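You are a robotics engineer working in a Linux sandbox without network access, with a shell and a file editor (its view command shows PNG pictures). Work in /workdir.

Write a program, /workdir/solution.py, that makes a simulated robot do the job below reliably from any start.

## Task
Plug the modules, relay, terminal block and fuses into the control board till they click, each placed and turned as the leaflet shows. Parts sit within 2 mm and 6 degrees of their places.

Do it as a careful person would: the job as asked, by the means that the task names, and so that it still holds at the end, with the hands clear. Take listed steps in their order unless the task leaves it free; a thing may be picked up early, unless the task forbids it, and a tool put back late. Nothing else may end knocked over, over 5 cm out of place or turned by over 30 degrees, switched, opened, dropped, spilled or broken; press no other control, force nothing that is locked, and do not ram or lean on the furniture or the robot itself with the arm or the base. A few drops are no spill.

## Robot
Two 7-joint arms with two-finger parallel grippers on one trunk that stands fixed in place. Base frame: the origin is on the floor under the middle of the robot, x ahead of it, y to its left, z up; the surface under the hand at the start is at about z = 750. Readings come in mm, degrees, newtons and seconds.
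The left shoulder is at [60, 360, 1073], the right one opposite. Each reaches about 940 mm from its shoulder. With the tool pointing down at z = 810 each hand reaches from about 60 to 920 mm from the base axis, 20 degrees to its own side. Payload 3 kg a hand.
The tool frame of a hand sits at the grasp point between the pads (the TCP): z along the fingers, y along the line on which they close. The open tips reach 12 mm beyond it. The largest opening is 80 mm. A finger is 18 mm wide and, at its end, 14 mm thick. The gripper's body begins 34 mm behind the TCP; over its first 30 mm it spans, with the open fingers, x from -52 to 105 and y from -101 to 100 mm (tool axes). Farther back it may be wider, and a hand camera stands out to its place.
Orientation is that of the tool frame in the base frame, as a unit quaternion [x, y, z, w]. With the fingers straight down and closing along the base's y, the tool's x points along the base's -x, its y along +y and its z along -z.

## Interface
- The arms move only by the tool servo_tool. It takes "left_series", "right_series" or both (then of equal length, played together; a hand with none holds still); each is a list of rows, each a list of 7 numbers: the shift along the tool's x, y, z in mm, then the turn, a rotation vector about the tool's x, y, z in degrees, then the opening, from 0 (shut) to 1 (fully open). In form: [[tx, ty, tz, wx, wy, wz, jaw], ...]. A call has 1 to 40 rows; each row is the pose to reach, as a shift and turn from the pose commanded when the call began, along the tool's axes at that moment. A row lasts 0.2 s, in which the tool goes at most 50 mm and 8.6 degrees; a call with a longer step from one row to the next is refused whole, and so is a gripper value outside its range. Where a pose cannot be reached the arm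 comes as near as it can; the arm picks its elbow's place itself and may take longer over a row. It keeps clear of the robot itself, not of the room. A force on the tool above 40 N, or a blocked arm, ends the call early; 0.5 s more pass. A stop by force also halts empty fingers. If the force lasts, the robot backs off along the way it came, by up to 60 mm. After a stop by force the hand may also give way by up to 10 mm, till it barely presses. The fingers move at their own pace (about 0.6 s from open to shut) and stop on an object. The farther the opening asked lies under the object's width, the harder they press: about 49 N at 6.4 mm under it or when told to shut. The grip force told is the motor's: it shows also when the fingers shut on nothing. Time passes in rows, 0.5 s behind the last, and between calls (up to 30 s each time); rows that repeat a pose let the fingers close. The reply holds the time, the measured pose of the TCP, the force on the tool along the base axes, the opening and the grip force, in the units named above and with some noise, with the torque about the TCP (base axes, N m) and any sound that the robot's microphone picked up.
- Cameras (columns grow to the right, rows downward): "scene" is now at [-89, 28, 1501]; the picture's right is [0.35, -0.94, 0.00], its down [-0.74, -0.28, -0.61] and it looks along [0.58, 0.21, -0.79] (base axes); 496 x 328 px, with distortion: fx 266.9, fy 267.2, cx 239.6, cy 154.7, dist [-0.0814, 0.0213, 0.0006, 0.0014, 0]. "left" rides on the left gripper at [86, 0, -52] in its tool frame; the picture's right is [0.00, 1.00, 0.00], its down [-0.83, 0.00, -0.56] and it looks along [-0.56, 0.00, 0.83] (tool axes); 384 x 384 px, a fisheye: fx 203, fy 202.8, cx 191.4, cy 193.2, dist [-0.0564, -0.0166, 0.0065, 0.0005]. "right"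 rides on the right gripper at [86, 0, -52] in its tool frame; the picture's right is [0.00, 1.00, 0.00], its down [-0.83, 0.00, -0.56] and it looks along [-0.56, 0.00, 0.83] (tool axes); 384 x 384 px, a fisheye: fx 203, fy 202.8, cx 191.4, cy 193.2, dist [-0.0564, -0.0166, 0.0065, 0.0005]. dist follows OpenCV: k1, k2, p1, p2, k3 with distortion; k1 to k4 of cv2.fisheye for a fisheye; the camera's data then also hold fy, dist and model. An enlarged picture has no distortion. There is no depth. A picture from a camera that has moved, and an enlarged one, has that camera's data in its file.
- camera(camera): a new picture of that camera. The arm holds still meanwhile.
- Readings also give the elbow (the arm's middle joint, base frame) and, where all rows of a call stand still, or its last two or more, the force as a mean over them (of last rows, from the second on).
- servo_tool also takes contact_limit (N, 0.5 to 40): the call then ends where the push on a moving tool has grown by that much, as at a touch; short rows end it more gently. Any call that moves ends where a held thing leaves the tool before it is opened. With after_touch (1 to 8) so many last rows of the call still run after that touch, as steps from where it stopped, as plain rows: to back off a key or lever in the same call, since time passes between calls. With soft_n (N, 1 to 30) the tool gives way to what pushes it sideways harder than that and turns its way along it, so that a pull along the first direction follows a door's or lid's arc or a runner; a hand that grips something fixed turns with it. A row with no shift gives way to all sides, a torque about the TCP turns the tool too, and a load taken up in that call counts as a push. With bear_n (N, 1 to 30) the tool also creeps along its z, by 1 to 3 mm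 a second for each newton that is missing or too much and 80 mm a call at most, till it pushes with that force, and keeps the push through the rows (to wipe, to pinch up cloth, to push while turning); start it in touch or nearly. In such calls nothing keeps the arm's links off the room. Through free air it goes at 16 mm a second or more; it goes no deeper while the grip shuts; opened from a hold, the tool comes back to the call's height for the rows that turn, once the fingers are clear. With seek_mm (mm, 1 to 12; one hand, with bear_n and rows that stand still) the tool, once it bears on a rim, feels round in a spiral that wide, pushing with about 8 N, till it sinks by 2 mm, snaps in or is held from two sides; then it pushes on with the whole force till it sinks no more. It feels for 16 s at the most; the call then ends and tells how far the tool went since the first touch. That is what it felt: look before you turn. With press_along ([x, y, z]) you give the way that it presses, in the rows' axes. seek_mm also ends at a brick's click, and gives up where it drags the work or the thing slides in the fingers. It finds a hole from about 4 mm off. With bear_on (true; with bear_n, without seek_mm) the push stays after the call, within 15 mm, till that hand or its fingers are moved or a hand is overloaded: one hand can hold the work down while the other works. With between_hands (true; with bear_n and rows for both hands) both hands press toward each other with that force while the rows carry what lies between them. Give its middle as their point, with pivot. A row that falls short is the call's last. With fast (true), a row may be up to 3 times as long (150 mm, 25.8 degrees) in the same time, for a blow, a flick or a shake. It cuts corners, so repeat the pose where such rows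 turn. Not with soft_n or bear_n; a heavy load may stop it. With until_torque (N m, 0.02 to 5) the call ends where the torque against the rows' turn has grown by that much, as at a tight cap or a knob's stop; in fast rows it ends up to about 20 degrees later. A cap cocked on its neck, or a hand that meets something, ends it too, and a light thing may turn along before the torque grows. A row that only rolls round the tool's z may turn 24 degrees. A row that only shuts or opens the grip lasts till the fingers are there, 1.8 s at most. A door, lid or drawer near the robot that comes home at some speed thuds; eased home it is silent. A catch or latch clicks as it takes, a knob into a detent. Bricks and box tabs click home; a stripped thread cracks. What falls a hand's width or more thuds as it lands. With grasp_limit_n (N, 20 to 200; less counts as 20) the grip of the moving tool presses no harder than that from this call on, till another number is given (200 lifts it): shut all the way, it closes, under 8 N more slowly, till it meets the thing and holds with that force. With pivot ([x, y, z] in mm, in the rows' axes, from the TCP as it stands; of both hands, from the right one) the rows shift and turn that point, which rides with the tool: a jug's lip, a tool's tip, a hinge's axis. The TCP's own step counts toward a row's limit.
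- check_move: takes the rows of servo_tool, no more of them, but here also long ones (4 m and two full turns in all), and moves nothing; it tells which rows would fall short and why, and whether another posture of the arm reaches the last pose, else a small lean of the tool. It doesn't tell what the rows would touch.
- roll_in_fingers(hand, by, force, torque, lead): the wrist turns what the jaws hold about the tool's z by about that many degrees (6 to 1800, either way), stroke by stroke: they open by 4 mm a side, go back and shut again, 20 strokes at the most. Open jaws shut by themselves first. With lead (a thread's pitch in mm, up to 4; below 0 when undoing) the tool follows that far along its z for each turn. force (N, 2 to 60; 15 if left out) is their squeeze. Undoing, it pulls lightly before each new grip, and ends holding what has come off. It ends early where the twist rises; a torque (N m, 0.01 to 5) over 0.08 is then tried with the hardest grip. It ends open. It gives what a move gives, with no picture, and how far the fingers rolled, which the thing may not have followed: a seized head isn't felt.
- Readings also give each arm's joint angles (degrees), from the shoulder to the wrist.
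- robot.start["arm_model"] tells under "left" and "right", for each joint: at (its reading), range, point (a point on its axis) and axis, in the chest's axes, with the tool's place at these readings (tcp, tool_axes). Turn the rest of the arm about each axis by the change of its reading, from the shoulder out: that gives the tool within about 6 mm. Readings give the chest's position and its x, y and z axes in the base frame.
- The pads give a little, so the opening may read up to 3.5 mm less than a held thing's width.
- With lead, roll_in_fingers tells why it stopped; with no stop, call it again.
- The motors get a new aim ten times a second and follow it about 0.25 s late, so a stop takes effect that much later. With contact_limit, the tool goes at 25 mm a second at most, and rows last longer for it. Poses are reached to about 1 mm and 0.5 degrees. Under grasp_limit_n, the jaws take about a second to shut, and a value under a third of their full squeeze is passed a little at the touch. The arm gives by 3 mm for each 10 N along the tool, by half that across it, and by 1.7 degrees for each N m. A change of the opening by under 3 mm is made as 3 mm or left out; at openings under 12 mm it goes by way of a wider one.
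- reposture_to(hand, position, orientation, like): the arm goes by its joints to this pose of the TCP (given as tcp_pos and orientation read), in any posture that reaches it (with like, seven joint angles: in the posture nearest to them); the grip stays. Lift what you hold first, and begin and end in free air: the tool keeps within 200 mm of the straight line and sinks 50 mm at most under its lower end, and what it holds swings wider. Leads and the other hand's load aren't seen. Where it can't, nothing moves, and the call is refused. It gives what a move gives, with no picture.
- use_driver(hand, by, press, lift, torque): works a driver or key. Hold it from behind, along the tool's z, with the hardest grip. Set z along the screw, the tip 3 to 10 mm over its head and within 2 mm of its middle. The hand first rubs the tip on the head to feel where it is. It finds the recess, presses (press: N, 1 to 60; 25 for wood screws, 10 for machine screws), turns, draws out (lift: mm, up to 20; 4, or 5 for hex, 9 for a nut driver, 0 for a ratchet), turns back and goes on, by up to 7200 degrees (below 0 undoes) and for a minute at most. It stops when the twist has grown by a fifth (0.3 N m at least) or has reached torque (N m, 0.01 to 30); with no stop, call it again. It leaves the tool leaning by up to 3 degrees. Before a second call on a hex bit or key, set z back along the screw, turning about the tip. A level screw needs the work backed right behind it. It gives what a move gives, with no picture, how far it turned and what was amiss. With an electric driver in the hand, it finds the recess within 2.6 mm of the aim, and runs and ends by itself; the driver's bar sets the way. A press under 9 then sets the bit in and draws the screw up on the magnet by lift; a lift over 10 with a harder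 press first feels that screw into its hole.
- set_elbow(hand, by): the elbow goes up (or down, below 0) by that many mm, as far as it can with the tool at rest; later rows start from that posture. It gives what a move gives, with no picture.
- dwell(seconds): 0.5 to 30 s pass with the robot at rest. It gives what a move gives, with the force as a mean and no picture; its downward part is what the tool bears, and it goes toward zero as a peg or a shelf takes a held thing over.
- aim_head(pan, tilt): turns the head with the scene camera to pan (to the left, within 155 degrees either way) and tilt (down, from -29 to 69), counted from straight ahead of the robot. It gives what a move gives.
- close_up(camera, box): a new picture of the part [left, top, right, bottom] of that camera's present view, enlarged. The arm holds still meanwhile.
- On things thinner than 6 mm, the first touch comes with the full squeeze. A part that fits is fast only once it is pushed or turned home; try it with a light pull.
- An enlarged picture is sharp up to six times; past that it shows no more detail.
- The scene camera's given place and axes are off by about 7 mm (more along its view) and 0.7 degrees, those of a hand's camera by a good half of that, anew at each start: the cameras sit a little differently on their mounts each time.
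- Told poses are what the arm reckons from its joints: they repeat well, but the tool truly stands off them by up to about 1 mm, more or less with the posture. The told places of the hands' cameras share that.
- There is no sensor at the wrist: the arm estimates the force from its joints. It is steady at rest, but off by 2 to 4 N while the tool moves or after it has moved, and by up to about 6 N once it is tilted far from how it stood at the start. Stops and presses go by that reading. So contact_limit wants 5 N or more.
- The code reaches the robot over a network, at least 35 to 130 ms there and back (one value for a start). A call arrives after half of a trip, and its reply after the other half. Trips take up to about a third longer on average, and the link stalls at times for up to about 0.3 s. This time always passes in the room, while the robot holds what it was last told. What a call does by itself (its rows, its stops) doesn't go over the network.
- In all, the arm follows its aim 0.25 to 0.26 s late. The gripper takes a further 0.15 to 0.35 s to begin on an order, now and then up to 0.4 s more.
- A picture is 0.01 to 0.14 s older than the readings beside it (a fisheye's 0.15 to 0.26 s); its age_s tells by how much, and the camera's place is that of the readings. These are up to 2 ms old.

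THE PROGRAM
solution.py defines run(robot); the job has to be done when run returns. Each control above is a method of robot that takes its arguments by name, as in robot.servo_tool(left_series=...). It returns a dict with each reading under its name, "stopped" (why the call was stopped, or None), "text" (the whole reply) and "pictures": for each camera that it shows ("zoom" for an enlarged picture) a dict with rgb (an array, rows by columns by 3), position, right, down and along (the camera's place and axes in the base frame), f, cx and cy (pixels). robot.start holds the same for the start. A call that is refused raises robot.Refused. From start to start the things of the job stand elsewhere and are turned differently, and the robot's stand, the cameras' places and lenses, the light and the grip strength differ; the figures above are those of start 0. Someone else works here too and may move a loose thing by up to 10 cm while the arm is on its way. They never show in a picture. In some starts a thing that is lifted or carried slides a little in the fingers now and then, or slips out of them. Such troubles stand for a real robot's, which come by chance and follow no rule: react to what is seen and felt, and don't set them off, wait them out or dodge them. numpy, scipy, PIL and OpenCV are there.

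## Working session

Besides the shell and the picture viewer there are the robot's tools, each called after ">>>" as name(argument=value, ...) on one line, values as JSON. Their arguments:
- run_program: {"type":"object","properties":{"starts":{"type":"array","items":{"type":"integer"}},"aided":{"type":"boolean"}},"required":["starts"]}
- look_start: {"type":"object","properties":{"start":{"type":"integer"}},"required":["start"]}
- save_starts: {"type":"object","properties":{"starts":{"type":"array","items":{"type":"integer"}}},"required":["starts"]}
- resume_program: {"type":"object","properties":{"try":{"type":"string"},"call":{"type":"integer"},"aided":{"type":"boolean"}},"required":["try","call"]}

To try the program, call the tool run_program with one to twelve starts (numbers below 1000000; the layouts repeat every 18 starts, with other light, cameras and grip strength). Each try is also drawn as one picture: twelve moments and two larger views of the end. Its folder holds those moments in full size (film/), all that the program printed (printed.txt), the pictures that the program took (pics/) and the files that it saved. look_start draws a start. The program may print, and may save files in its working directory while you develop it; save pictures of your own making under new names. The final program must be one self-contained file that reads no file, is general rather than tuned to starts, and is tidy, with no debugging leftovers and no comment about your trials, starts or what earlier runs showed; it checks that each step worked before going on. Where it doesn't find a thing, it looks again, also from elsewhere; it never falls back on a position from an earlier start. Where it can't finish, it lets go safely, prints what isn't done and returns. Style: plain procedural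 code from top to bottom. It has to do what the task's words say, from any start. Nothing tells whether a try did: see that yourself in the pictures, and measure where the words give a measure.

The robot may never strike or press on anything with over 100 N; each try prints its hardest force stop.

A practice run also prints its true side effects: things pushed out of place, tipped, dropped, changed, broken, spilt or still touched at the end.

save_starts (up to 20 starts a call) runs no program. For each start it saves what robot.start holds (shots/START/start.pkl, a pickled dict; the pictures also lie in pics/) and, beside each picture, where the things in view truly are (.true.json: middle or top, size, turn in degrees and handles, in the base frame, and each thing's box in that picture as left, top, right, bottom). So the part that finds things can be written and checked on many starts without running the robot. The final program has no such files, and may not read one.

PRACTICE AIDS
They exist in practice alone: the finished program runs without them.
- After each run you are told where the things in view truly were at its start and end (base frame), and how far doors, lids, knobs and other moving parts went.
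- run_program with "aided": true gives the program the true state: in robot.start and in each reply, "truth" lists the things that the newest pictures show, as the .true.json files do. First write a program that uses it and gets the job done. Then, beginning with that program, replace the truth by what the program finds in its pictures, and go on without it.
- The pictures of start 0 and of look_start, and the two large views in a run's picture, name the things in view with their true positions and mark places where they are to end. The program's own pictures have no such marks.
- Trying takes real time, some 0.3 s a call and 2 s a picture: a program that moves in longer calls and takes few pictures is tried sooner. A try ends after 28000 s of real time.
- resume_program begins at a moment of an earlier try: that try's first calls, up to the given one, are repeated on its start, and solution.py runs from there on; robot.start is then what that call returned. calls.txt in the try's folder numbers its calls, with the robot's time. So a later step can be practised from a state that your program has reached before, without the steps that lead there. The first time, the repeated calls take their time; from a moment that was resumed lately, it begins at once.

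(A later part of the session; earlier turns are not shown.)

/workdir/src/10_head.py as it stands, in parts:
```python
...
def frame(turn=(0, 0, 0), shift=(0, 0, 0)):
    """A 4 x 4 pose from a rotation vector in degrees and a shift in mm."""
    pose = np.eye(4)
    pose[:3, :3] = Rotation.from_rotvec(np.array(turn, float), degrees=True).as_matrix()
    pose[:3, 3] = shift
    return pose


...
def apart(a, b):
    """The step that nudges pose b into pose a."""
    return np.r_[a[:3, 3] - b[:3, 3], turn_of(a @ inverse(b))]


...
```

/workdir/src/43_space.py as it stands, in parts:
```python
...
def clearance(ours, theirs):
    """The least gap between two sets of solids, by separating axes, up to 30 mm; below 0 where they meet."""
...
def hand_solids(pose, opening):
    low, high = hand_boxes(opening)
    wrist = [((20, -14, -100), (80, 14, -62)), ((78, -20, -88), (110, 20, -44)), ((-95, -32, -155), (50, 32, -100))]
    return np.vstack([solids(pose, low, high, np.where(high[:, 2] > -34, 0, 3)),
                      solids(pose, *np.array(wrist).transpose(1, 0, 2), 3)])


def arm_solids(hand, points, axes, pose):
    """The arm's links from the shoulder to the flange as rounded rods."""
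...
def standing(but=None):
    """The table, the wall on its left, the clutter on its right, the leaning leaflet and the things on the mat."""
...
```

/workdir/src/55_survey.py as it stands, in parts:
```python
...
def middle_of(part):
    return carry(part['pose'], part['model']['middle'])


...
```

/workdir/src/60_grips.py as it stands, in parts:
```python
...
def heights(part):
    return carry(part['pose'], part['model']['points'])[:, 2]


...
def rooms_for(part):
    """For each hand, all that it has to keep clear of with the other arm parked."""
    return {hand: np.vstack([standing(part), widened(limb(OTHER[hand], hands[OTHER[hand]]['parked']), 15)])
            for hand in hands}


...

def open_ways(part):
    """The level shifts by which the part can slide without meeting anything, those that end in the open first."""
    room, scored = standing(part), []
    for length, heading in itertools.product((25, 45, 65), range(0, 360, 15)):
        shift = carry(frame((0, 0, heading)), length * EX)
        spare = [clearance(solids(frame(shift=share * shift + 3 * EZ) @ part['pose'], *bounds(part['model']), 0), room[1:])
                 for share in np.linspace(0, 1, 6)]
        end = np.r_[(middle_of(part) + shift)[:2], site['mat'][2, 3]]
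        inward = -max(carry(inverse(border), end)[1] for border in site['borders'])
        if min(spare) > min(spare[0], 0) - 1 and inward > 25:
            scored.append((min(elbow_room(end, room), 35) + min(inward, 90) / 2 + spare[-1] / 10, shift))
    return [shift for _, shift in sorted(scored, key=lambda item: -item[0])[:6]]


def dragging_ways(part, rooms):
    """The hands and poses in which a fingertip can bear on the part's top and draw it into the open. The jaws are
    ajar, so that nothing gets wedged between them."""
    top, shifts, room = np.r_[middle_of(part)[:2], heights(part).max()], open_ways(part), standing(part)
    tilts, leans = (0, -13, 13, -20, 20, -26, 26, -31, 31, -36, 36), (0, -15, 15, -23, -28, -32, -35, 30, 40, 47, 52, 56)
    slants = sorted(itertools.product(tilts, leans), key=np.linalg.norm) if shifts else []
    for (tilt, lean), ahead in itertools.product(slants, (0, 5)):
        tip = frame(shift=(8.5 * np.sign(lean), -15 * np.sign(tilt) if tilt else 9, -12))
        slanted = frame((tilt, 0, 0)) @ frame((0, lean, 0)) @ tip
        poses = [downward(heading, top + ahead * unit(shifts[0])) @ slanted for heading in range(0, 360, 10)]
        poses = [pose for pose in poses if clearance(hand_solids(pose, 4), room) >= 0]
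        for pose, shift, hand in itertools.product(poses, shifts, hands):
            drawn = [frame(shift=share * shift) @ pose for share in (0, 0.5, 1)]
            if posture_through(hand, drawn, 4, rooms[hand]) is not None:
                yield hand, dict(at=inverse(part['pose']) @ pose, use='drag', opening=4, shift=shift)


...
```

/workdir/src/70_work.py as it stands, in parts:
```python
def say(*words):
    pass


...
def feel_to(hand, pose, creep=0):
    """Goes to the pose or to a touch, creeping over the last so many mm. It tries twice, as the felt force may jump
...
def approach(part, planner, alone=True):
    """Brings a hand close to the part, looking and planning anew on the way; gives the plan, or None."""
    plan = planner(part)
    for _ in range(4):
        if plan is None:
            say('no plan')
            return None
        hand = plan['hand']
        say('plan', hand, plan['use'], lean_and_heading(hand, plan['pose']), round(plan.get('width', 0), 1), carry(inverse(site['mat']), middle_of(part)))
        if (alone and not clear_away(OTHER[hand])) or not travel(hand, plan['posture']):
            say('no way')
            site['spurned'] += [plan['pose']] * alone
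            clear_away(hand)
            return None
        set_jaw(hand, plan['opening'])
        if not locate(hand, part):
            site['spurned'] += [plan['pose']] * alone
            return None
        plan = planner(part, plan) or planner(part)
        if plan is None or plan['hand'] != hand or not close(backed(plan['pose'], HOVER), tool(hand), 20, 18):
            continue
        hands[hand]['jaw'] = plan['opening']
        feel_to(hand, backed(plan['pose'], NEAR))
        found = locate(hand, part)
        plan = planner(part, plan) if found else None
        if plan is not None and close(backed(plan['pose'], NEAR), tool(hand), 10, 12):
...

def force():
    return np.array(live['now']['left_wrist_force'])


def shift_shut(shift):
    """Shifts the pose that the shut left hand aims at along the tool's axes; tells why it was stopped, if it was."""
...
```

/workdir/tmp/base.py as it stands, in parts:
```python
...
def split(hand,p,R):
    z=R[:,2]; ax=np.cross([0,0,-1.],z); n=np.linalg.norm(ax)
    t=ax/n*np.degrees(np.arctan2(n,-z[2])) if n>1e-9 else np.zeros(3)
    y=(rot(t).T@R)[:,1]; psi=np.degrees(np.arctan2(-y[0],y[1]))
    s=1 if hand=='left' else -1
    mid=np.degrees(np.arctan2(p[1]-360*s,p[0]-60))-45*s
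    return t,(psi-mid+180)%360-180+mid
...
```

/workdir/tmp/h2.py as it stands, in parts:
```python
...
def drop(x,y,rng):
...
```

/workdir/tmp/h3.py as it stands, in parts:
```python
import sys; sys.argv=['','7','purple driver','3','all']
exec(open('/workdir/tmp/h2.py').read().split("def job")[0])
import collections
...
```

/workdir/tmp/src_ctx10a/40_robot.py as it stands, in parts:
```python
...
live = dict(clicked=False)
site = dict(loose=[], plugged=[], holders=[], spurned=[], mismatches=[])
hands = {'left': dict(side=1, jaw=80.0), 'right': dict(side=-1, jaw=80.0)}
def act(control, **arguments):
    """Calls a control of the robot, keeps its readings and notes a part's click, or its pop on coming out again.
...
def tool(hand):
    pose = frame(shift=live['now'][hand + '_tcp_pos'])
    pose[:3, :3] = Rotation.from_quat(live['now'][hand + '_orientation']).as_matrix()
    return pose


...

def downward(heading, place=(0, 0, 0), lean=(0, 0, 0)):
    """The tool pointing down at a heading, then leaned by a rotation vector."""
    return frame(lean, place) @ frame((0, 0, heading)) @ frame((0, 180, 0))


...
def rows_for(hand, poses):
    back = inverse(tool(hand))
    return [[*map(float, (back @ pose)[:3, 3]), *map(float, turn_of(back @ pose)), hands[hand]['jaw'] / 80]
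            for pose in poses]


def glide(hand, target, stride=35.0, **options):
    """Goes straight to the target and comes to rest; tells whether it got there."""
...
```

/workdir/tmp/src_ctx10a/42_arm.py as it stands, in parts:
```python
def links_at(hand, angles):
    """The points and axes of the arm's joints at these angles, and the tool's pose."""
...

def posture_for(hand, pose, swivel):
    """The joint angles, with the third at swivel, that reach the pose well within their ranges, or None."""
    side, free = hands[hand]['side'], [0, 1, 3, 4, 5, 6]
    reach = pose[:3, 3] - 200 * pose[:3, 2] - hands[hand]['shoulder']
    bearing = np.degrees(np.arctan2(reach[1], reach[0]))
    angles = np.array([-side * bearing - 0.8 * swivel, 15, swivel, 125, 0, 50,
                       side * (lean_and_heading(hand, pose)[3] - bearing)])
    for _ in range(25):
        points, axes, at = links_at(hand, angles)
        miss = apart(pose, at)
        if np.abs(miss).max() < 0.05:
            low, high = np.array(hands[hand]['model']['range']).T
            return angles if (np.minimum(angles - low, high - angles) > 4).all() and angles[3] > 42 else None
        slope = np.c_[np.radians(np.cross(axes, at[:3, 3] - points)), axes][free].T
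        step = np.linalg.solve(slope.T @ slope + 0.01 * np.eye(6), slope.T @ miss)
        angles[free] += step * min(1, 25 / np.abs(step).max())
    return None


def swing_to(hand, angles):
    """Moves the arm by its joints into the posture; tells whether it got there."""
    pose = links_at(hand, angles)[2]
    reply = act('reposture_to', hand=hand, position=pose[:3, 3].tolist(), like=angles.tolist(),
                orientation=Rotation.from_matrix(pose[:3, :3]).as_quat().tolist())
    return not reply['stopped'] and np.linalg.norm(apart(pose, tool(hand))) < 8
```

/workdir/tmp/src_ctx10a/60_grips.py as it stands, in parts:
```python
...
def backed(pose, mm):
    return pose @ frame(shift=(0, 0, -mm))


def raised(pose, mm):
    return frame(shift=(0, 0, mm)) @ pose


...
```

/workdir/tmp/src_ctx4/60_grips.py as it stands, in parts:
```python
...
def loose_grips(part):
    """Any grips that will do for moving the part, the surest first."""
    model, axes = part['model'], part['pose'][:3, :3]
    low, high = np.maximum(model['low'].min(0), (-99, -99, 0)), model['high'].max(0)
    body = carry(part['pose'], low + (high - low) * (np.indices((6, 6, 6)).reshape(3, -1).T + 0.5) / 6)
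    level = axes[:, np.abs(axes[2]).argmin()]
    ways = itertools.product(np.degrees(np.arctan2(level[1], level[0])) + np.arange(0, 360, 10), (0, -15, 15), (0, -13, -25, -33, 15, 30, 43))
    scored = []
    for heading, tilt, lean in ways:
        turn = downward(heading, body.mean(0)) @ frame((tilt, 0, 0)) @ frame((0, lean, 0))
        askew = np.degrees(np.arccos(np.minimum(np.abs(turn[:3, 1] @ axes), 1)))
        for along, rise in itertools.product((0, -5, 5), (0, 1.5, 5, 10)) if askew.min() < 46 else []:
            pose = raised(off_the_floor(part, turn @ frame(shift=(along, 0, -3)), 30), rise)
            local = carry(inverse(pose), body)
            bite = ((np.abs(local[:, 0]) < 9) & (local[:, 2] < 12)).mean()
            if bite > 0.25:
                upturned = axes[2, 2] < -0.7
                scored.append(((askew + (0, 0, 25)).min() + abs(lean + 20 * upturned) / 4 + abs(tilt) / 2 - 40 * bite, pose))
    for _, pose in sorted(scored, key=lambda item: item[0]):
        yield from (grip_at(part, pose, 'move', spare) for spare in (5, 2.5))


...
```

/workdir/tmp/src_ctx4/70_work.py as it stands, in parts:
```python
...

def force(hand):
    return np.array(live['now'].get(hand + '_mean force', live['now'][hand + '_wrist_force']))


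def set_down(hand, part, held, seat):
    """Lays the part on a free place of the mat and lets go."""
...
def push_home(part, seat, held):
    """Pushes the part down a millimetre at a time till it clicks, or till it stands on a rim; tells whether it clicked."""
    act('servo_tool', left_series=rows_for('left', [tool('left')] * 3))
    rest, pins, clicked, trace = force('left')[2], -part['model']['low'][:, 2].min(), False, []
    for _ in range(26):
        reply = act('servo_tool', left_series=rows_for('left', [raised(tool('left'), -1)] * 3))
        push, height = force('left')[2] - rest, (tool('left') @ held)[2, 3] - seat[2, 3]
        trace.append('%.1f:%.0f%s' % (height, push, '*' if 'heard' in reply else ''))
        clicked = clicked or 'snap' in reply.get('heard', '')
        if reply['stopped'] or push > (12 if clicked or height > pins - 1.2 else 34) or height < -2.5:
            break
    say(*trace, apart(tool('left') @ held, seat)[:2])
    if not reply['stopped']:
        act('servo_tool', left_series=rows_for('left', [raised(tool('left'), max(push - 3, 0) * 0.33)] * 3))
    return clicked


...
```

```bash
cd /workdir; python3 - <<'E'
def sub(f,a,b):
    s=open(f).read(); assert s.count(a)==1,(f,a,s.count(a)); open(f,'w').write(s.replace(a,b))
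f='src/60_grips.py'
sub(f,'def open_ways(part):','def open_ways(part, room):')
sub(f,'    room, scored = standing(part), []\n','    scored = []\n')
sub(f,"    top, shifts, room = np.r_[middle_of(part)[:2], heights(part).max()], open_ways(part), standing(part)\n",
"    top, shifts = np.r_[middle_of(part)[:2], heights(part).max()], open_ways(part, rooms['left'])\n")
sub(f,"if clearance(hand_solids(pose, 4), room) >= 0]","if clearance(hand_solids(pose, 4), rooms['left']) >= 0]")
f='src/70_work.py'
sub(f,'''        hand = plan['hand']
        feel_to(hand, backed(plan['pose'], -5), 9)
        say('drag', apart(tool(hand), plan['pose']), plan['shift'])
        drawn = [frame(shift=share * plan['shift']) @ tool(hand) for share in np.linspace(0, 1, 12)]
        act('servo_tool', **{hand + '_series': rows_for(hand, drawn)}, bear_n=5)
        say('dragged', apart(tool(hand), plan['pose']), live['now']['stopped'])
''','''        hand = plan['hand']
        glide(hand, raised(plan['pose'], 7), contact_limit=12)
        press = float(np.clip(force(hand)[2] + 5, 2, 12))
        feel_to(hand, raised(plan['pose'], -5), 12)
        say('drag', apart(tool(hand), plan['pose']), plan['shift'], press, force(hand))
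        drawn = [frame(shift=share * plan['shift']) @ tool(hand) for share in np.linspace(0, 1, 12)]
        act('servo_tool', **{hand + '_series': rows_for(hand, drawn)}, bear_n=press,
            press_along=(-tool(hand)[2, :3]).tolist())
        say('dragged', apart(tool(hand), plan['pose']), live['now']['stopped'], force(hand))
        glide(hand, raised(tool(hand), 7))
''')
sub(f,'''def force():
    return np.array(live['now']['left_wrist_force'])


''','')
s=open(f).read().replace("force()","force('left')"); open(f,'w').write(s)
sub('src/40_robot.py','''def downward(''','''def force(hand):
    return np.array(live['now'][hand + '_wrist_force'])


def downward(''')
E
grep -n "standing(part)\|standing(but\|rested(" src/*.py | cut -c1-150; python3 tmp/h2.py 6 'purple driver' 3 wall;  python3 tmp/h2.py 3 'red fuse' 7 wall
```

```text
src/43_space.py:58:def standing(but=None):
src/60_grips.py:17:def rested(part):
src/60_grips.py:86:    return {hand: np.vstack([standing(part), widened(limb(OTHER[hand], hands[OTHER[hand]]['parked']), 15)])
src/60_grips.py:97:    way = [backed(rested(part)['pose'] @ grip['at'], mm) for mm in (HOVER, 48, NEAR, 12, 0)]
src/60_grips.py:108:        yield from (('right', grip) for grip in side_grips(rested(part)))
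src/60_grips.py:112:    for grip in loose_grips(rested(part)):
src/60_grips.py:232:    return first_plan(part, dragging_ways(rested(part), rooms), rooms, like)
[([-12.0, 132.0], -85), ([-233.0, 4.0], -1), ([-0.0, -185.0], 90), ([265.0, -0.0], 180)] [-250, -240, -230, -220, -205, -190, -170, -140, -60, 60, 150, 220] 266s
  115 . . . . . . . . D m g m
  100 X X X X X D m m m m m m
   85 X X X X X X m m m m m m
   70 X X X X X m m m m m m g
   50 X X X X D D m m m m g g
   20 X X X X m m m m . . . .
  -40 X D D m m m m m m . . .
 -100 X D D D m m m m m g g g
 -150 D D D D m m m m g g g g
 -175 D D D D m m m m g g g g
[([11.0, 157.0], -94), ([-233.0, 12.0], -3), ([0.0, -185.0], 90), ([265.0, -0.0], 180)] [-250, -240, -230, -220, -205, -190, -170, -140, -60, 60, 150, 220] 97s
  115 X X X X X X m m m m m m
  100 X X X X D D m m m m m m
   85 X X X D D D m m m m m m
   70 X X X X m m m m . . m m
   50 X X X X m m m m . . . .
   20 X X X X m m m m . . . .
  -40 X X D D m m m m . . . .
 -100 X X D m m m m m m m g g
 -150 X D D m m m m m m m g g
 -175 X D D D m m m m m m g g
```

```bash
cd /workdir; cat > tmp/h10.py <<'E'
exec(open('/workdir/tmp/h2.py').read().split("def job")[0])
print(np.array(hands['left']['model']['range']).T)
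src=open('/workdir/src/42_arm.py').read(); src=src[src.index('def posture_for'):src.index('def swing_to')].replace('posture_for','raw_for').replace("return angles if (np","return angles if 1 or (np")
exec(src)
for x,y in ((-220,20),(-219,67)):
  p=drop(x,y,np.random.default_rng(int(x*1000+y+10**6))); site['loose']=[p]; room=standing(p); rooms=rooms_for(p)
  top=np.r_[middle_of(p)[:2],heights(p).max()]; R=[]
  for tilt,lean,heading in itertools.product(range(-40,41,5),(-23,-26,-29,-32,-35,40,44,47,50,53,56),range(0,360,5)):
        pose=downward(heading,top+(-4,-3,0))@frame((tilt,0,0))@frame((0,lean,0))@frame(shift=(8.5*np.sign(lean),-15*np.sign(tilt) if tilt else 9,-12))
        R.append((round(clearance(hand_solids(pose,4),room),1),tilt,lean,heading,pose))
  for c,t,l,h,pose in sorted(R,key=lambda r:-r[0])[:5]:
    H=hand_solids(pose,4)
    print(c,t,l,h,[round(clearance(H,room[k:k+1])) for k in range(4)],[round(clearance(H[k:k+1],room)) for k in (0,1,9,10)],[(sw,round(clearance(arm_solids('left',*links_at('left',q)),room))) for sw in (0,-20,20,-40,40,-60) for q in [posture_for('left',pose,sw)] if q is not None],raw_for('left',pose,0))
E
python3 tmp/h10.py 6 'purple driver' 3 wall
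```

```text
[[-164.  -99. -164.    6. -164.  -33. -209.]
 [ 164.   99.  164.  174.  164.  179.  119.]]
5.4 25 -26 110 [7, 5, 30, 30] [5, 17, 7, 8] [] [-19.28  28.57   0.   127.74 -92.02  26.31 182.97]
4.8 25 -26 105 [7, 5, 30, 30] [7, 15, 7, 5] [] [-20.19  28.54   0.   127.75 -97.81  23.94 183.38]
4.1 -25 -29 65 [6, 4, 30, 8] [4, 21, 6, 17] [(0, 30), (-20, 30), (20, 13), (-40, 30), (40, -38), (-60, 30)] [-13.47  30.44   0.   123.93 -61.43  43.95  97.55]
4.1 -20 44 295 [5, 4, 30, 13] [5, 23, 4, 9] [(0, 30), (-20, 30), (20, 22), (-40, 30), (40, -32), (-60, 18)] [ -9.78  33.2    0.   121.51 -71.98  50.6   -5.81]
4.0 0 -29 90 [12, 5, 30, 18] [18, 17, 4, 5] [(-40, 30), (-60, 30)] [-18.05  28.42   0.   128.25 -65.68  30.38 131.9 ]
5.0 30 -23 110 [5, 5, 30, 5] [5, 15, 9, 5] [(-60, 30)] [-18.72  31.83   0.   121.24 -95.9   23.76 187.64]
3.9 30 -26 100 [4, 5, 30, 6] [4, 16, 16, 5] [(-40, 30), (-60, 30)] [ -19.19   31.88    0.    121.04 -105.93   22.04  188.58]
3.9 30 -26 105 [4, 9, 30, 5] [4, 18, 13, 9] [(-40, 30), (-60, 30)] [-18.24  31.82   0.   121.32 -99.75  24.71 187.61]
3.7 30 -26 110 [4, 9, 30, 4] [4, 19, 4, 13] [(-60, 30)] [-17.25  31.88   0.   121.3  -93.81  27.41 186.96]
2.4 30 -29 90 [2, 6, 30, 10] [2, 17, 7, 6] [(-40, 30)] [ -19.51   31.96    0.    120.66 -117.47   20.49  191.29]
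```

```bash
cd /workdir && wc -l src/*.py && cat tmp/build.sh
```

```text
   61 src/10_head.py
  140 src/20_models.py
  217 src/30_vision.py
  109 src/35_search.py
  118 src/40_robot.py
   39 src/42_arm.py
  180 src/43_space.py
   47 src/45_calib.py
   90 src/50_room.py
  147 src/55_survey.py
  242 src/60_grips.py
  454 src/70_work.py
   34 src/90_run.py
 1878 total
#!/bin/bash
# usage: build.sh [extra files appended]
cd /workdir
python3 - "$@" <<'P'
import glob,sys
parts=[open(f).read().strip('\n') for f in sorted(glob.glob('src/[0-9]*.py'))+sys.argv[1:]]
open('solution.py','w').write('\n\n\n'.join(parts)+'\n')
P
python3 -m py_compile solution.py && wc -l solution.py
```

```bash
cd /workdir && cat src/10_head.py src/40_robot.py src/42_arm.py src/43_space.py
```

```text
import itertools

import cv2
import numpy as np
from scipy.spatial.transform import Rotation

EX, EY, EZ = np.eye(3)


def unit(v):
    return v / np.linalg.norm(v, axis=-1, keepdims=True)


def frame(turn=(0, 0, 0), shift=(0, 0, 0)):
    """A 4 x 4 pose from a rotation vector in degrees and a shift in mm."""
    pose = np.eye(4)
    pose[:3, :3] = Rotation.from_rotvec(np.array(turn, float), degrees=True).as_matrix()
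    pose[:3, 3] = shift
    return pose


def posed(axes, place):
    """A pose from its x, y and z axes and its origin."""
    return frame(Rotation.from_matrix(np.array(axes, float).T).as_rotvec(degrees=True), place)


def turn_of(pose):
    return Rotation.from_matrix(pose[:3, :3]).as_rotvec(degrees=True)


def inverse(pose):
    return np.linalg.inv(pose)


def carry(pose, points):
    return np.asarray(points, float) @ pose[:3, :3].T + pose[:3, 3]


def nudged(pose, step):
    """The pose shifted by step[:3] and turned about its own origin by step[3:], both in outer axes."""
    new = frame(step[3:]) @ pose
    new[:3, 3] = pose[:3, 3] + step[:3]
    return new


def backed(pose, mm):
    return pose @ frame(shift=(0, 0, -mm))


def raised(pose, mm):
    return frame(shift=(0, 0, mm)) @ pose


def apart(a, b):
    """The step that nudges pose b into pose a."""
    return np.r_[a[:3, 3] - b[:3, 3], turn_of(a @ inverse(b))]


def close(a, b, mm, degrees):
    step = apart(a, b)
    return np.linalg.norm(step[:3]) < mm and np.linalg.norm(step[3:]) < degrees
OTHER = {'left': 'right', 'right': 'left'}
live = dict(clicked=False)
site = dict(loose=[], plugged=[], holders=[], spurned=[], mismatches=[])
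hands = {'left': dict(side=1, jaw=80.0), 'right': dict(side=-1, jaw=80.0)}


def act(control, **arguments):
    """Calls a control of the robot, keeps its readings and notes a part's click, or its pop on coming out again.
    A call that is refused counts as stopped."""
    try:
        live['now'] = getattr(live['robot'], control)(**arguments)
    except live['robot'].Refused as refusal:
        live['now'] = dict(live['now'], stopped=f'refused: {refusal}', heard='')
    heard = live['now'].get('heard', '')
    live['clicked'] = (live['clicked'] or 'snap' in heard) and 'pop' not in heard
    return live['now']


def tool(hand):
    pose = frame(shift=live['now'][hand + '_tcp_pos'])
    pose[:3, :3] = Rotation.from_quat(live['now'][hand + '_orientation']).as_matrix()
    return pose


def gap(hand):
    return live['now'][hand + '_finger_gap']


def force(hand):
    return np.array(live['now'][hand + '_wrist_force'])


def downward(heading, place=(0, 0, 0), lean=(0, 0, 0)):
    """The tool pointing down at a heading, then leaned by a rotation vector."""
    return frame(lean, place) @ frame((0, 0, heading)) @ frame((0, 180, 0))


def lean_and_heading(hand, pose):
    """The arguments of downward for a pose, with the heading counted within the wrist's range."""
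    axis = np.cross(-EZ, pose[:3, 2])
    lean = unit(axis + 1e-12) * np.degrees(np.arctan2(np.linalg.norm(axis), -pose[2, 2]))
    closing = (frame(-lean) @ pose)[:3, 1]
    reach = pose[:3, 3] - 200 * pose[:3, 2] - hands[hand]['shoulder']
    middle = np.degrees(np.arctan2(reach[1], reach[0])) - 45 * hands[hand]['side']
    return np.r_[lean, (np.degrees(np.arctan2(-closing[0], closing[1])) - middle + 180) % 360 - 180 + middle]


def between(hand, start, end, stride=35.0):
    """The poses on the direct way from start to end, a row's step apart."""
    a, b = (np.r_[pose[:3, 3], lean_and_heading(hand, pose)] for pose in (start, end))
    count = int(max(np.linalg.norm((b - a)[:3]) / stride, np.linalg.norm((b - a)[3:]) * 5 / stride)) + 1
    return [downward(c[6], c[:3], c[3:6]) for c in np.linspace(a, b, count + 1)[1:]]


def rows_for(hand, poses):
    back = inverse(tool(hand))
    return [[*map(float, (back @ pose)[:3, 3]), *map(float, turn_of(back @ pose)), hands[hand]['jaw'] / 80]
            for pose in poses]


def glide(hand, target, stride=35.0, **options):
    """Goes straight to the target and comes to rest; tells whether it got there."""
    for _ in range(6):
        poses = between(hand, tool(hand), target, stride)
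        reply = act('servo_tool', **{hand + '_series': rows_for(hand, (poses + [target])[:20])}, **options)
        if reply['stopped'] or len(poses) < 20:
            break
    miss = apart(target, tool(hand))
    return not reply['stopped'] and np.linalg.norm(miss[:3]) < 5 and np.linalg.norm(miss[3:]) < 3


def set_jaw(hand, opening, **options):
    hands[hand]['jaw'] = opening
    act('servo_tool', **{hand + '_series': [[0, 0, 0, 0, 0, 0, opening / 80]] * 3}, **options)


def told_camera(picture):
    return posed([picture['right'], picture['down'], picture['along']], picture['position'])


def camera(hand):
    return tool(hand) @ hands[hand]['mount'] @ hands[hand]['fix']


def view_of(hand, picture):
    """A picture of that hand's camera with its true pose, its white balance and the hands that stand in it."""
    told, other = told_camera(picture), OTHER[hand]
    at = told @ inverse(hands[hand]['mount'])
    view = dict(image=picture['rgb'].astype(np.float32) * hands[hand]['gain'], f=picture['f'], tool=at, backdrop=[],
                centre=np.array([picture['cx'], picture['cy']]),
                screens=[(at, *hand_boxes(gap(hand), 0.5)), (tool(other), *hand_boxes(gap(other), 1.5))])
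    if picture.get('model') == 'fisheye':
        view['dist'] = picture['dist']
    return placed(view, told @ hands[hand]['fix'])


def look(hand, point, radius):
    """An enlarged view from that hand's camera of a ball round the point."""
    whole = placed(view_of(hand, hands[hand]['lens']), camera(hand))
    half = int(np.clip(whole['f'] * np.arctan2(radius, np.linalg.norm(point - whole['pose'][:3, 3])), 32, 140))
    left, top = np.clip(project(whole, point) - half, 0, np.array(whole['image'].shape[1::-1]) - 2 * half).astype(int)
    box = [int(edge) for edge in (left, top, left + 2 * half, top + 2 * half)]
    return view_of(hand, live['robot'].close_up(camera=hand, box=box)['pictures']['zoom'])


def glance(hand):
    return view_of(hand, live['robot'].camera(camera=hand)['pictures'][hand])


def set_up(robot):
    live.update(robot=robot, now=robot.start)
    for hand, kit in hands.items():
        lens = robot.start['pictures'][hand]
        kit.update(lens=lens, mount=inverse(tool(hand)) @ told_camera(lens), fix=np.eye(4), gain=np.ones(3, np.float32))
        model = robot.start['arm_model'][hand]
        chest = posed(robot.start['chest axes'], robot.start['chest position'])
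        kit.update(model=model, chest=chest, tip=posed(model['tool_axes'], model['tcp']),
                   shoulder=carry(chest, model['point'][0]))
def links_at(hand, angles):
    """The points and axes of the arm's joints at these angles, and the tool's pose."""
    model = hands[hand]['model']
    pose, points, axes = hands[hand]['chest'], [], []
    for at, point, axis, angle in zip(model['at'], np.array(model['point']), unit(np.array(model['axis'])), angles):
        points.append(carry(pose, point))
        axes.append(pose[:3, :3] @ axis)
        joint = np.eye(4)
        joint[:3, :3] = cv2.Rodrigues(axis * np.radians(angle - at))[0]
        joint[:3, 3] = point - joint[:3, :3] @ point
        pose = pose @ joint
    return np.array(points), np.array(axes), pose @ hands[hand]['tip']


def posture_for(hand, pose, swivel):
    """The joint angles, with the third at swivel, that reach the pose well within their ranges, or None."""
    side, free = hands[hand]['side'], [0, 1, 3, 4, 5, 6]
    reach = pose[:3, 3] - 200 * pose[:3, 2] - hands[hand]['shoulder']
    bearing = np.degrees(np.arctan2(reach[1], reach[0]))
    angles = np.array([-side * bearing - 0.8 * swivel, 15, swivel, 125, 0, 50,
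                       side * (lean_and_heading(hand, pose)[3] - bearing)])
    for _ in range(25):
        points, axes, at = links_at(hand, angles)
        miss = apart(pose, at)
        if np.abs(miss).max() < 0.05:
            low, high = np.array(hands[hand]['model']['range']).T
            return angles if (np.minimum(angles - low, high - angles) > 4).all() and angles[3] > 42 else None
        slope = np.c_[np.radians(np.cross(axes, at[:3, 3] - points)), axes][free].T
        step = np.linalg.solve(slope.T @ slope + 0.01 * np.eye(6), slope.T @ miss)
        angles[free] += step * min(1, 25 / np.abs(step).max())
    return None


def swing_to(hand, angles):
    """Moves the arm by its joints into the posture; tells whether it got there."""
    pose = links_at(hand, angles)[2]
    reply = act('reposture_to', hand=hand, position=pose[:3, 3].tolist(), like=angles.tolist(),
                orientation=Rotation.from_matrix(pose[:3, :3]).as_quat().tolist())
    return not reply['stopped'] and np.linalg.norm(apart(pose, tool(hand))) < 8
REACH = 800


def solids(pose, low, high, margin):
    """Boxes in a pose's frame, as rows of middle, axes, half sizes and the margin to keep round them."""
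    low, high = np.atleast_2d(np.array(low, float), np.array(high, float))
    return np.c_[carry(pose, (low + high) / 2), np.tile(pose[:3, :3].T.ravel(), (len(low), 1)), (high - low) / 2,
                 np.broadcast_to(margin, len(low))]


def rod(a, b, radius):
    run = unit(b - a)
    across = unit(np.cross(run, (0.3, 0.5, 0.8)))
    return np.r_[(a + b) / 2, run, across, np.cross(run, across), np.linalg.norm(b - a) / 2, 0, 0, radius]


def clearance(ours, theirs):
    """The least gap between two sets of solids, by separating axes, up to 30 mm; below 0 where they meet."""
    sizes = [np.linalg.norm(rows[:, 12:15], axis=1) + rows[:, 15] for rows in (ours, theirs)]
    i, j = np.nonzero(np.linalg.norm(ours[:, None, :3] - theirs[:, :3], axis=2) < sizes[0][:, None] + sizes[1] + 30)
    a, b = ours[i], theirs[j]
    own, other, offset = a[:, 3:12].reshape(-1, 3, 3), b[:, 3:12].reshape(-1, 3, 3), (b - a)[:, None, :3]
    lines = unit(np.hstack([own, other, np.cross(own[:, :, None], other[:, None]).reshape(-1, 9, 3), offset]) + 1e-9)
    spans = np.hstack([own * a[:, 12:15, None], other * b[:, 12:15, None]])
    gaps = np.abs((lines * offset).sum(2)) - np.abs(lines @ spans.transpose(0, 2, 1)).sum(2)
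    return (gaps.max(1) - a[:, 15] - b[:, 15]).min(initial=30)


def hand_solids(pose, opening):
    low, high = hand_boxes(opening)
    wrist = [((20, -14, -100), (80, 14, -62)), ((78, -20, -88), (110, 20, -44)), ((-95, -32, -155), (50, 32, -100))]
    return np.vstack([solids(pose, low, high, np.where(high[:, 2] > -34, 0, 3)),
                      solids(pose, *np.array(wrist).transpose(1, 0, 2), 3)])


def arm_solids(hand, points, axes, pose):
    """The arm's links from the shoulder to the flange as rounded rods."""
    shoulder, elbow, wrist, down = points[0], points[3], points[5], pose[:3, 2]
    upper, flange = 0.2 * shoulder + 0.8 * points[2], pose[:3, 3] - 207 * down
    fore, bulge = wrist + 280 * hands[hand]['side'] * axes[4], -82 * hands[hand]['side'] * axes[5]
    return np.array([rod(shoulder, upper, 62), rod(upper, elbow, 62), rod(elbow - 60 * axes[3], elbow + 60 * axes[3], 64),
                     rod(elbow, fore, 62), rod(fore, (fore + wrist) / 2, 60), rod(wrist, wrist + bulge, 56),
                     rod((2 * fore + wrist) / 3 + bulge / 2, wrist + bulge, 50), rod(wrist, flange, 52),
                     rod(flange - 45 * down, flange + 75 * down, 50)])


def limb(hand, angles):
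    """The whole arm with its hand and whatever the fingers may hold."""
    links = links_at(hand, angles)
    return np.vstack([arm_solids(hand, *links), hand_solids(links[2], gap(hand)),
                      solids(links[2], (-23, -10, 0), (23, 10, 26), 0)])


def widened(rows, margin):
    return rows + margin * np.eye(16)[15]


def standing(but=None):
    """The table, the wall on its left, the clutter on its right, the leaning leaflet and the things on the mat."""
    back, left, _, right = site['borders']
    things = [(part['model'], part['pose']) for part in site['loose'] + site['plugged'] if part is not but]
    return np.vstack([solids(site['mat'], (-900, -900, -200), (900, 900, 0), 0.3),
                      solids(left, (-1500, 35, -800), (1500, 400, 1500), 6),
                      solids(right, (-900, 130, 0), (900, 900, 185), 0),
                      solids(back @ frame((-26, 0, 0)), (-900, 0, -100), (900, 400, 900), 7)]
                     + [solids(pose, model['low'] - (2, 2, 0), model['high'] + (2, 2, 0), 0.3) for model, pose in fixtures()]
                     + [solids(pose, *bounds(model), 1) for model, pose in things])


def fixtures():
    return [(BOARD, site['board'])] + [(HOLDER, pose) for pose in site['holders']]


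def joints(hand):
    return np.array(live['now'][hand + '_joint angles'])


def posture_through(hand, poses, opening, room):
    """A posture for the first of the poses from which the hand can go through the others clear of the room."""
    far = max(np.linalg.norm(pose[:3, 3] - 200 * pose[:3, 2] - hands[hand]['shoulder']) for pose in poses) > REACH
    if far or any(clearance(hand_solids(pose, opening), room) < 0 for pose in poses[::-1]):
        return None
    best = (10, None)
    for swivel in (0, -20, 20, -40, 40):
        ends = [posture_for(hand, pose, swivel) for pose in (poses[0], poses[-1])]
        if ends[0] is None or ends[1] is None:
            continue
        spare = min(clearance(arm_solids(hand, *links_at(hand, angles)), room) for angles in ends)
        best = max(best, (spare, ends[0]), key=lambda item: item[0])
        if spare > 25:
            break
    return best[1]


def swing_fits(hand, start, end):
    """Whether the tool keeps near its straight line, and above the floor that the robot sets for such a swing."""
    places = np.array([links_at(hand, angles)[2][:3, 3] for angles in np.linspace(start, end, 9)])
    stray = np.linalg.norm(places - np.linspace(places[0], places[-1], 9), axis=1).max()
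    return stray < 190 and places[:, 2].min() > places[[0, -1], 2].min() - 42


def way_clear(hand, stops, room):
    """Whether the arm keeps clear of the room through these postures; near their ends it may be as close as there."""
    legs = list(zip(stops, stops[1:]))
    if any(stop is None for stop in stops) or not all(swing_fits(hand, *leg) for leg in legs):
        return False
    ends = [(links_at(hand, stop)[2][:3, 3], clearance(limb(hand, stop), room) - 1) for stop in (stops[0], stops[-1])]
    for start, end in legs:
        for angles in np.linspace(start, end, int(np.abs(end - start).max() / 3) + 3):
            place = links_at(hand, angles)[2][:3, 3]
            least = min(9, *(spare + np.linalg.norm(place - there) / 15 for there, spare in ends))
            if clearance(limb(hand, angles), room) < least:
                return False
    return True


def eased(hand, angles, toward):
    """The posture with the tool drawn a little way toward a point in the open."""
    pose = links_at(hand, angles)[2]
    way = toward - pose[:3, 3]
    return posture_for(hand, nudged(pose, np.r_[way * min(1, 110 / (np.linalg.norm(way) + 1)), 0, 0, 0]), angles[2])


def wide_routes(hand, start, goal):
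    """Stops between two postures for a few long swings, by way of the open air."""
    yield []
    middle = open_air(hand)
    out, hub, into = eased(hand, start, middle), posture_for(hand, downward(0, middle), 0), eased(hand, goal, middle)
    yield from ([into], [out], [out, into], [hub], [out, hub], [hub, into], [out, hub, into])


def low_routes(hand, start, goal):
    """Stops a short way apart between two postures, on or a little above the tool's straight line, and if need be
    straight above its ends."""
    first, last = (links_at(hand, angles)[2] for angles in (start, goal))
    for rise, forth, stride in itertools.product((0, 12, 25, 40, 60, 90), (0, 40), (150, 90)):
        poses = [frame(shift=forth * unit((open_air(hand) - pose[:3, 3]) * (1, 1, 0))) @ pose
                 for pose in between(hand, first, last, stride)[:-1]]
        swivels = np.linspace(start[2], goal[2], len(poses) + 2)
        stops = [posture_for(hand, raised(pose, rise), swivel) for pose, swivel in zip([first, *poses, last], swivels)]
        yield from (stops[1:-1], stops[:-1], stops[1:], stops)[:4 if rise else 1]


def travel(hand, goal):
    """Takes the arm to a posture by a way that is clear of everything known, and a low one if it carries a part;
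    tells whether it got there."""
    room = np.vstack([standing(), widened(limb(OTHER[hand], joints(OTHER[hand])), 10)])
    kinds = (low_routes, wide_routes) if hands[hand]['jaw'] == 0 and gap(hand) > 1.5 else (wide_routes, low_routes)
    for kind in kinds if goal is not None else []:
        start = joints(hand)
        for route in kind(hand, start, goal):
            if way_clear(hand, [start, *route, goal], room):
                if all(swing_to(hand, stop) for stop in [*route, goal]):
                    return True
                if not (live['now']['stopped'] or '').startswith('refused'):
                    return False
                if np.abs(joints(hand) - start).max() > 3:
                    break
    return False


def open_air(hand):
    """A point with room all round, over that hand's side of the mat."""
    point = carry(site['mat'], (0 if hand == 'left' else 230, -90, 230))
    return np.r_[np.clip(point[0], 420, 520), point[1:]]


def go_to(hand, pose):
    there = np.linalg.norm(apart(pose, tool(hand))) < 5
    return there or travel(hand, posture_through(hand, [pose], gap(hand), standing()))


def park(hand):
    """Takes the hand out of the other one's way."""
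    aside = carry(site['mat'], (-120, 0, 480) if hand == 'left' else (580, 0, 360))
    parked = go_to(hand, downward(0, (400, *aside[1:])))
    if parked:
        hands[hand]['parked'] = joints(hand)
    return parked
```

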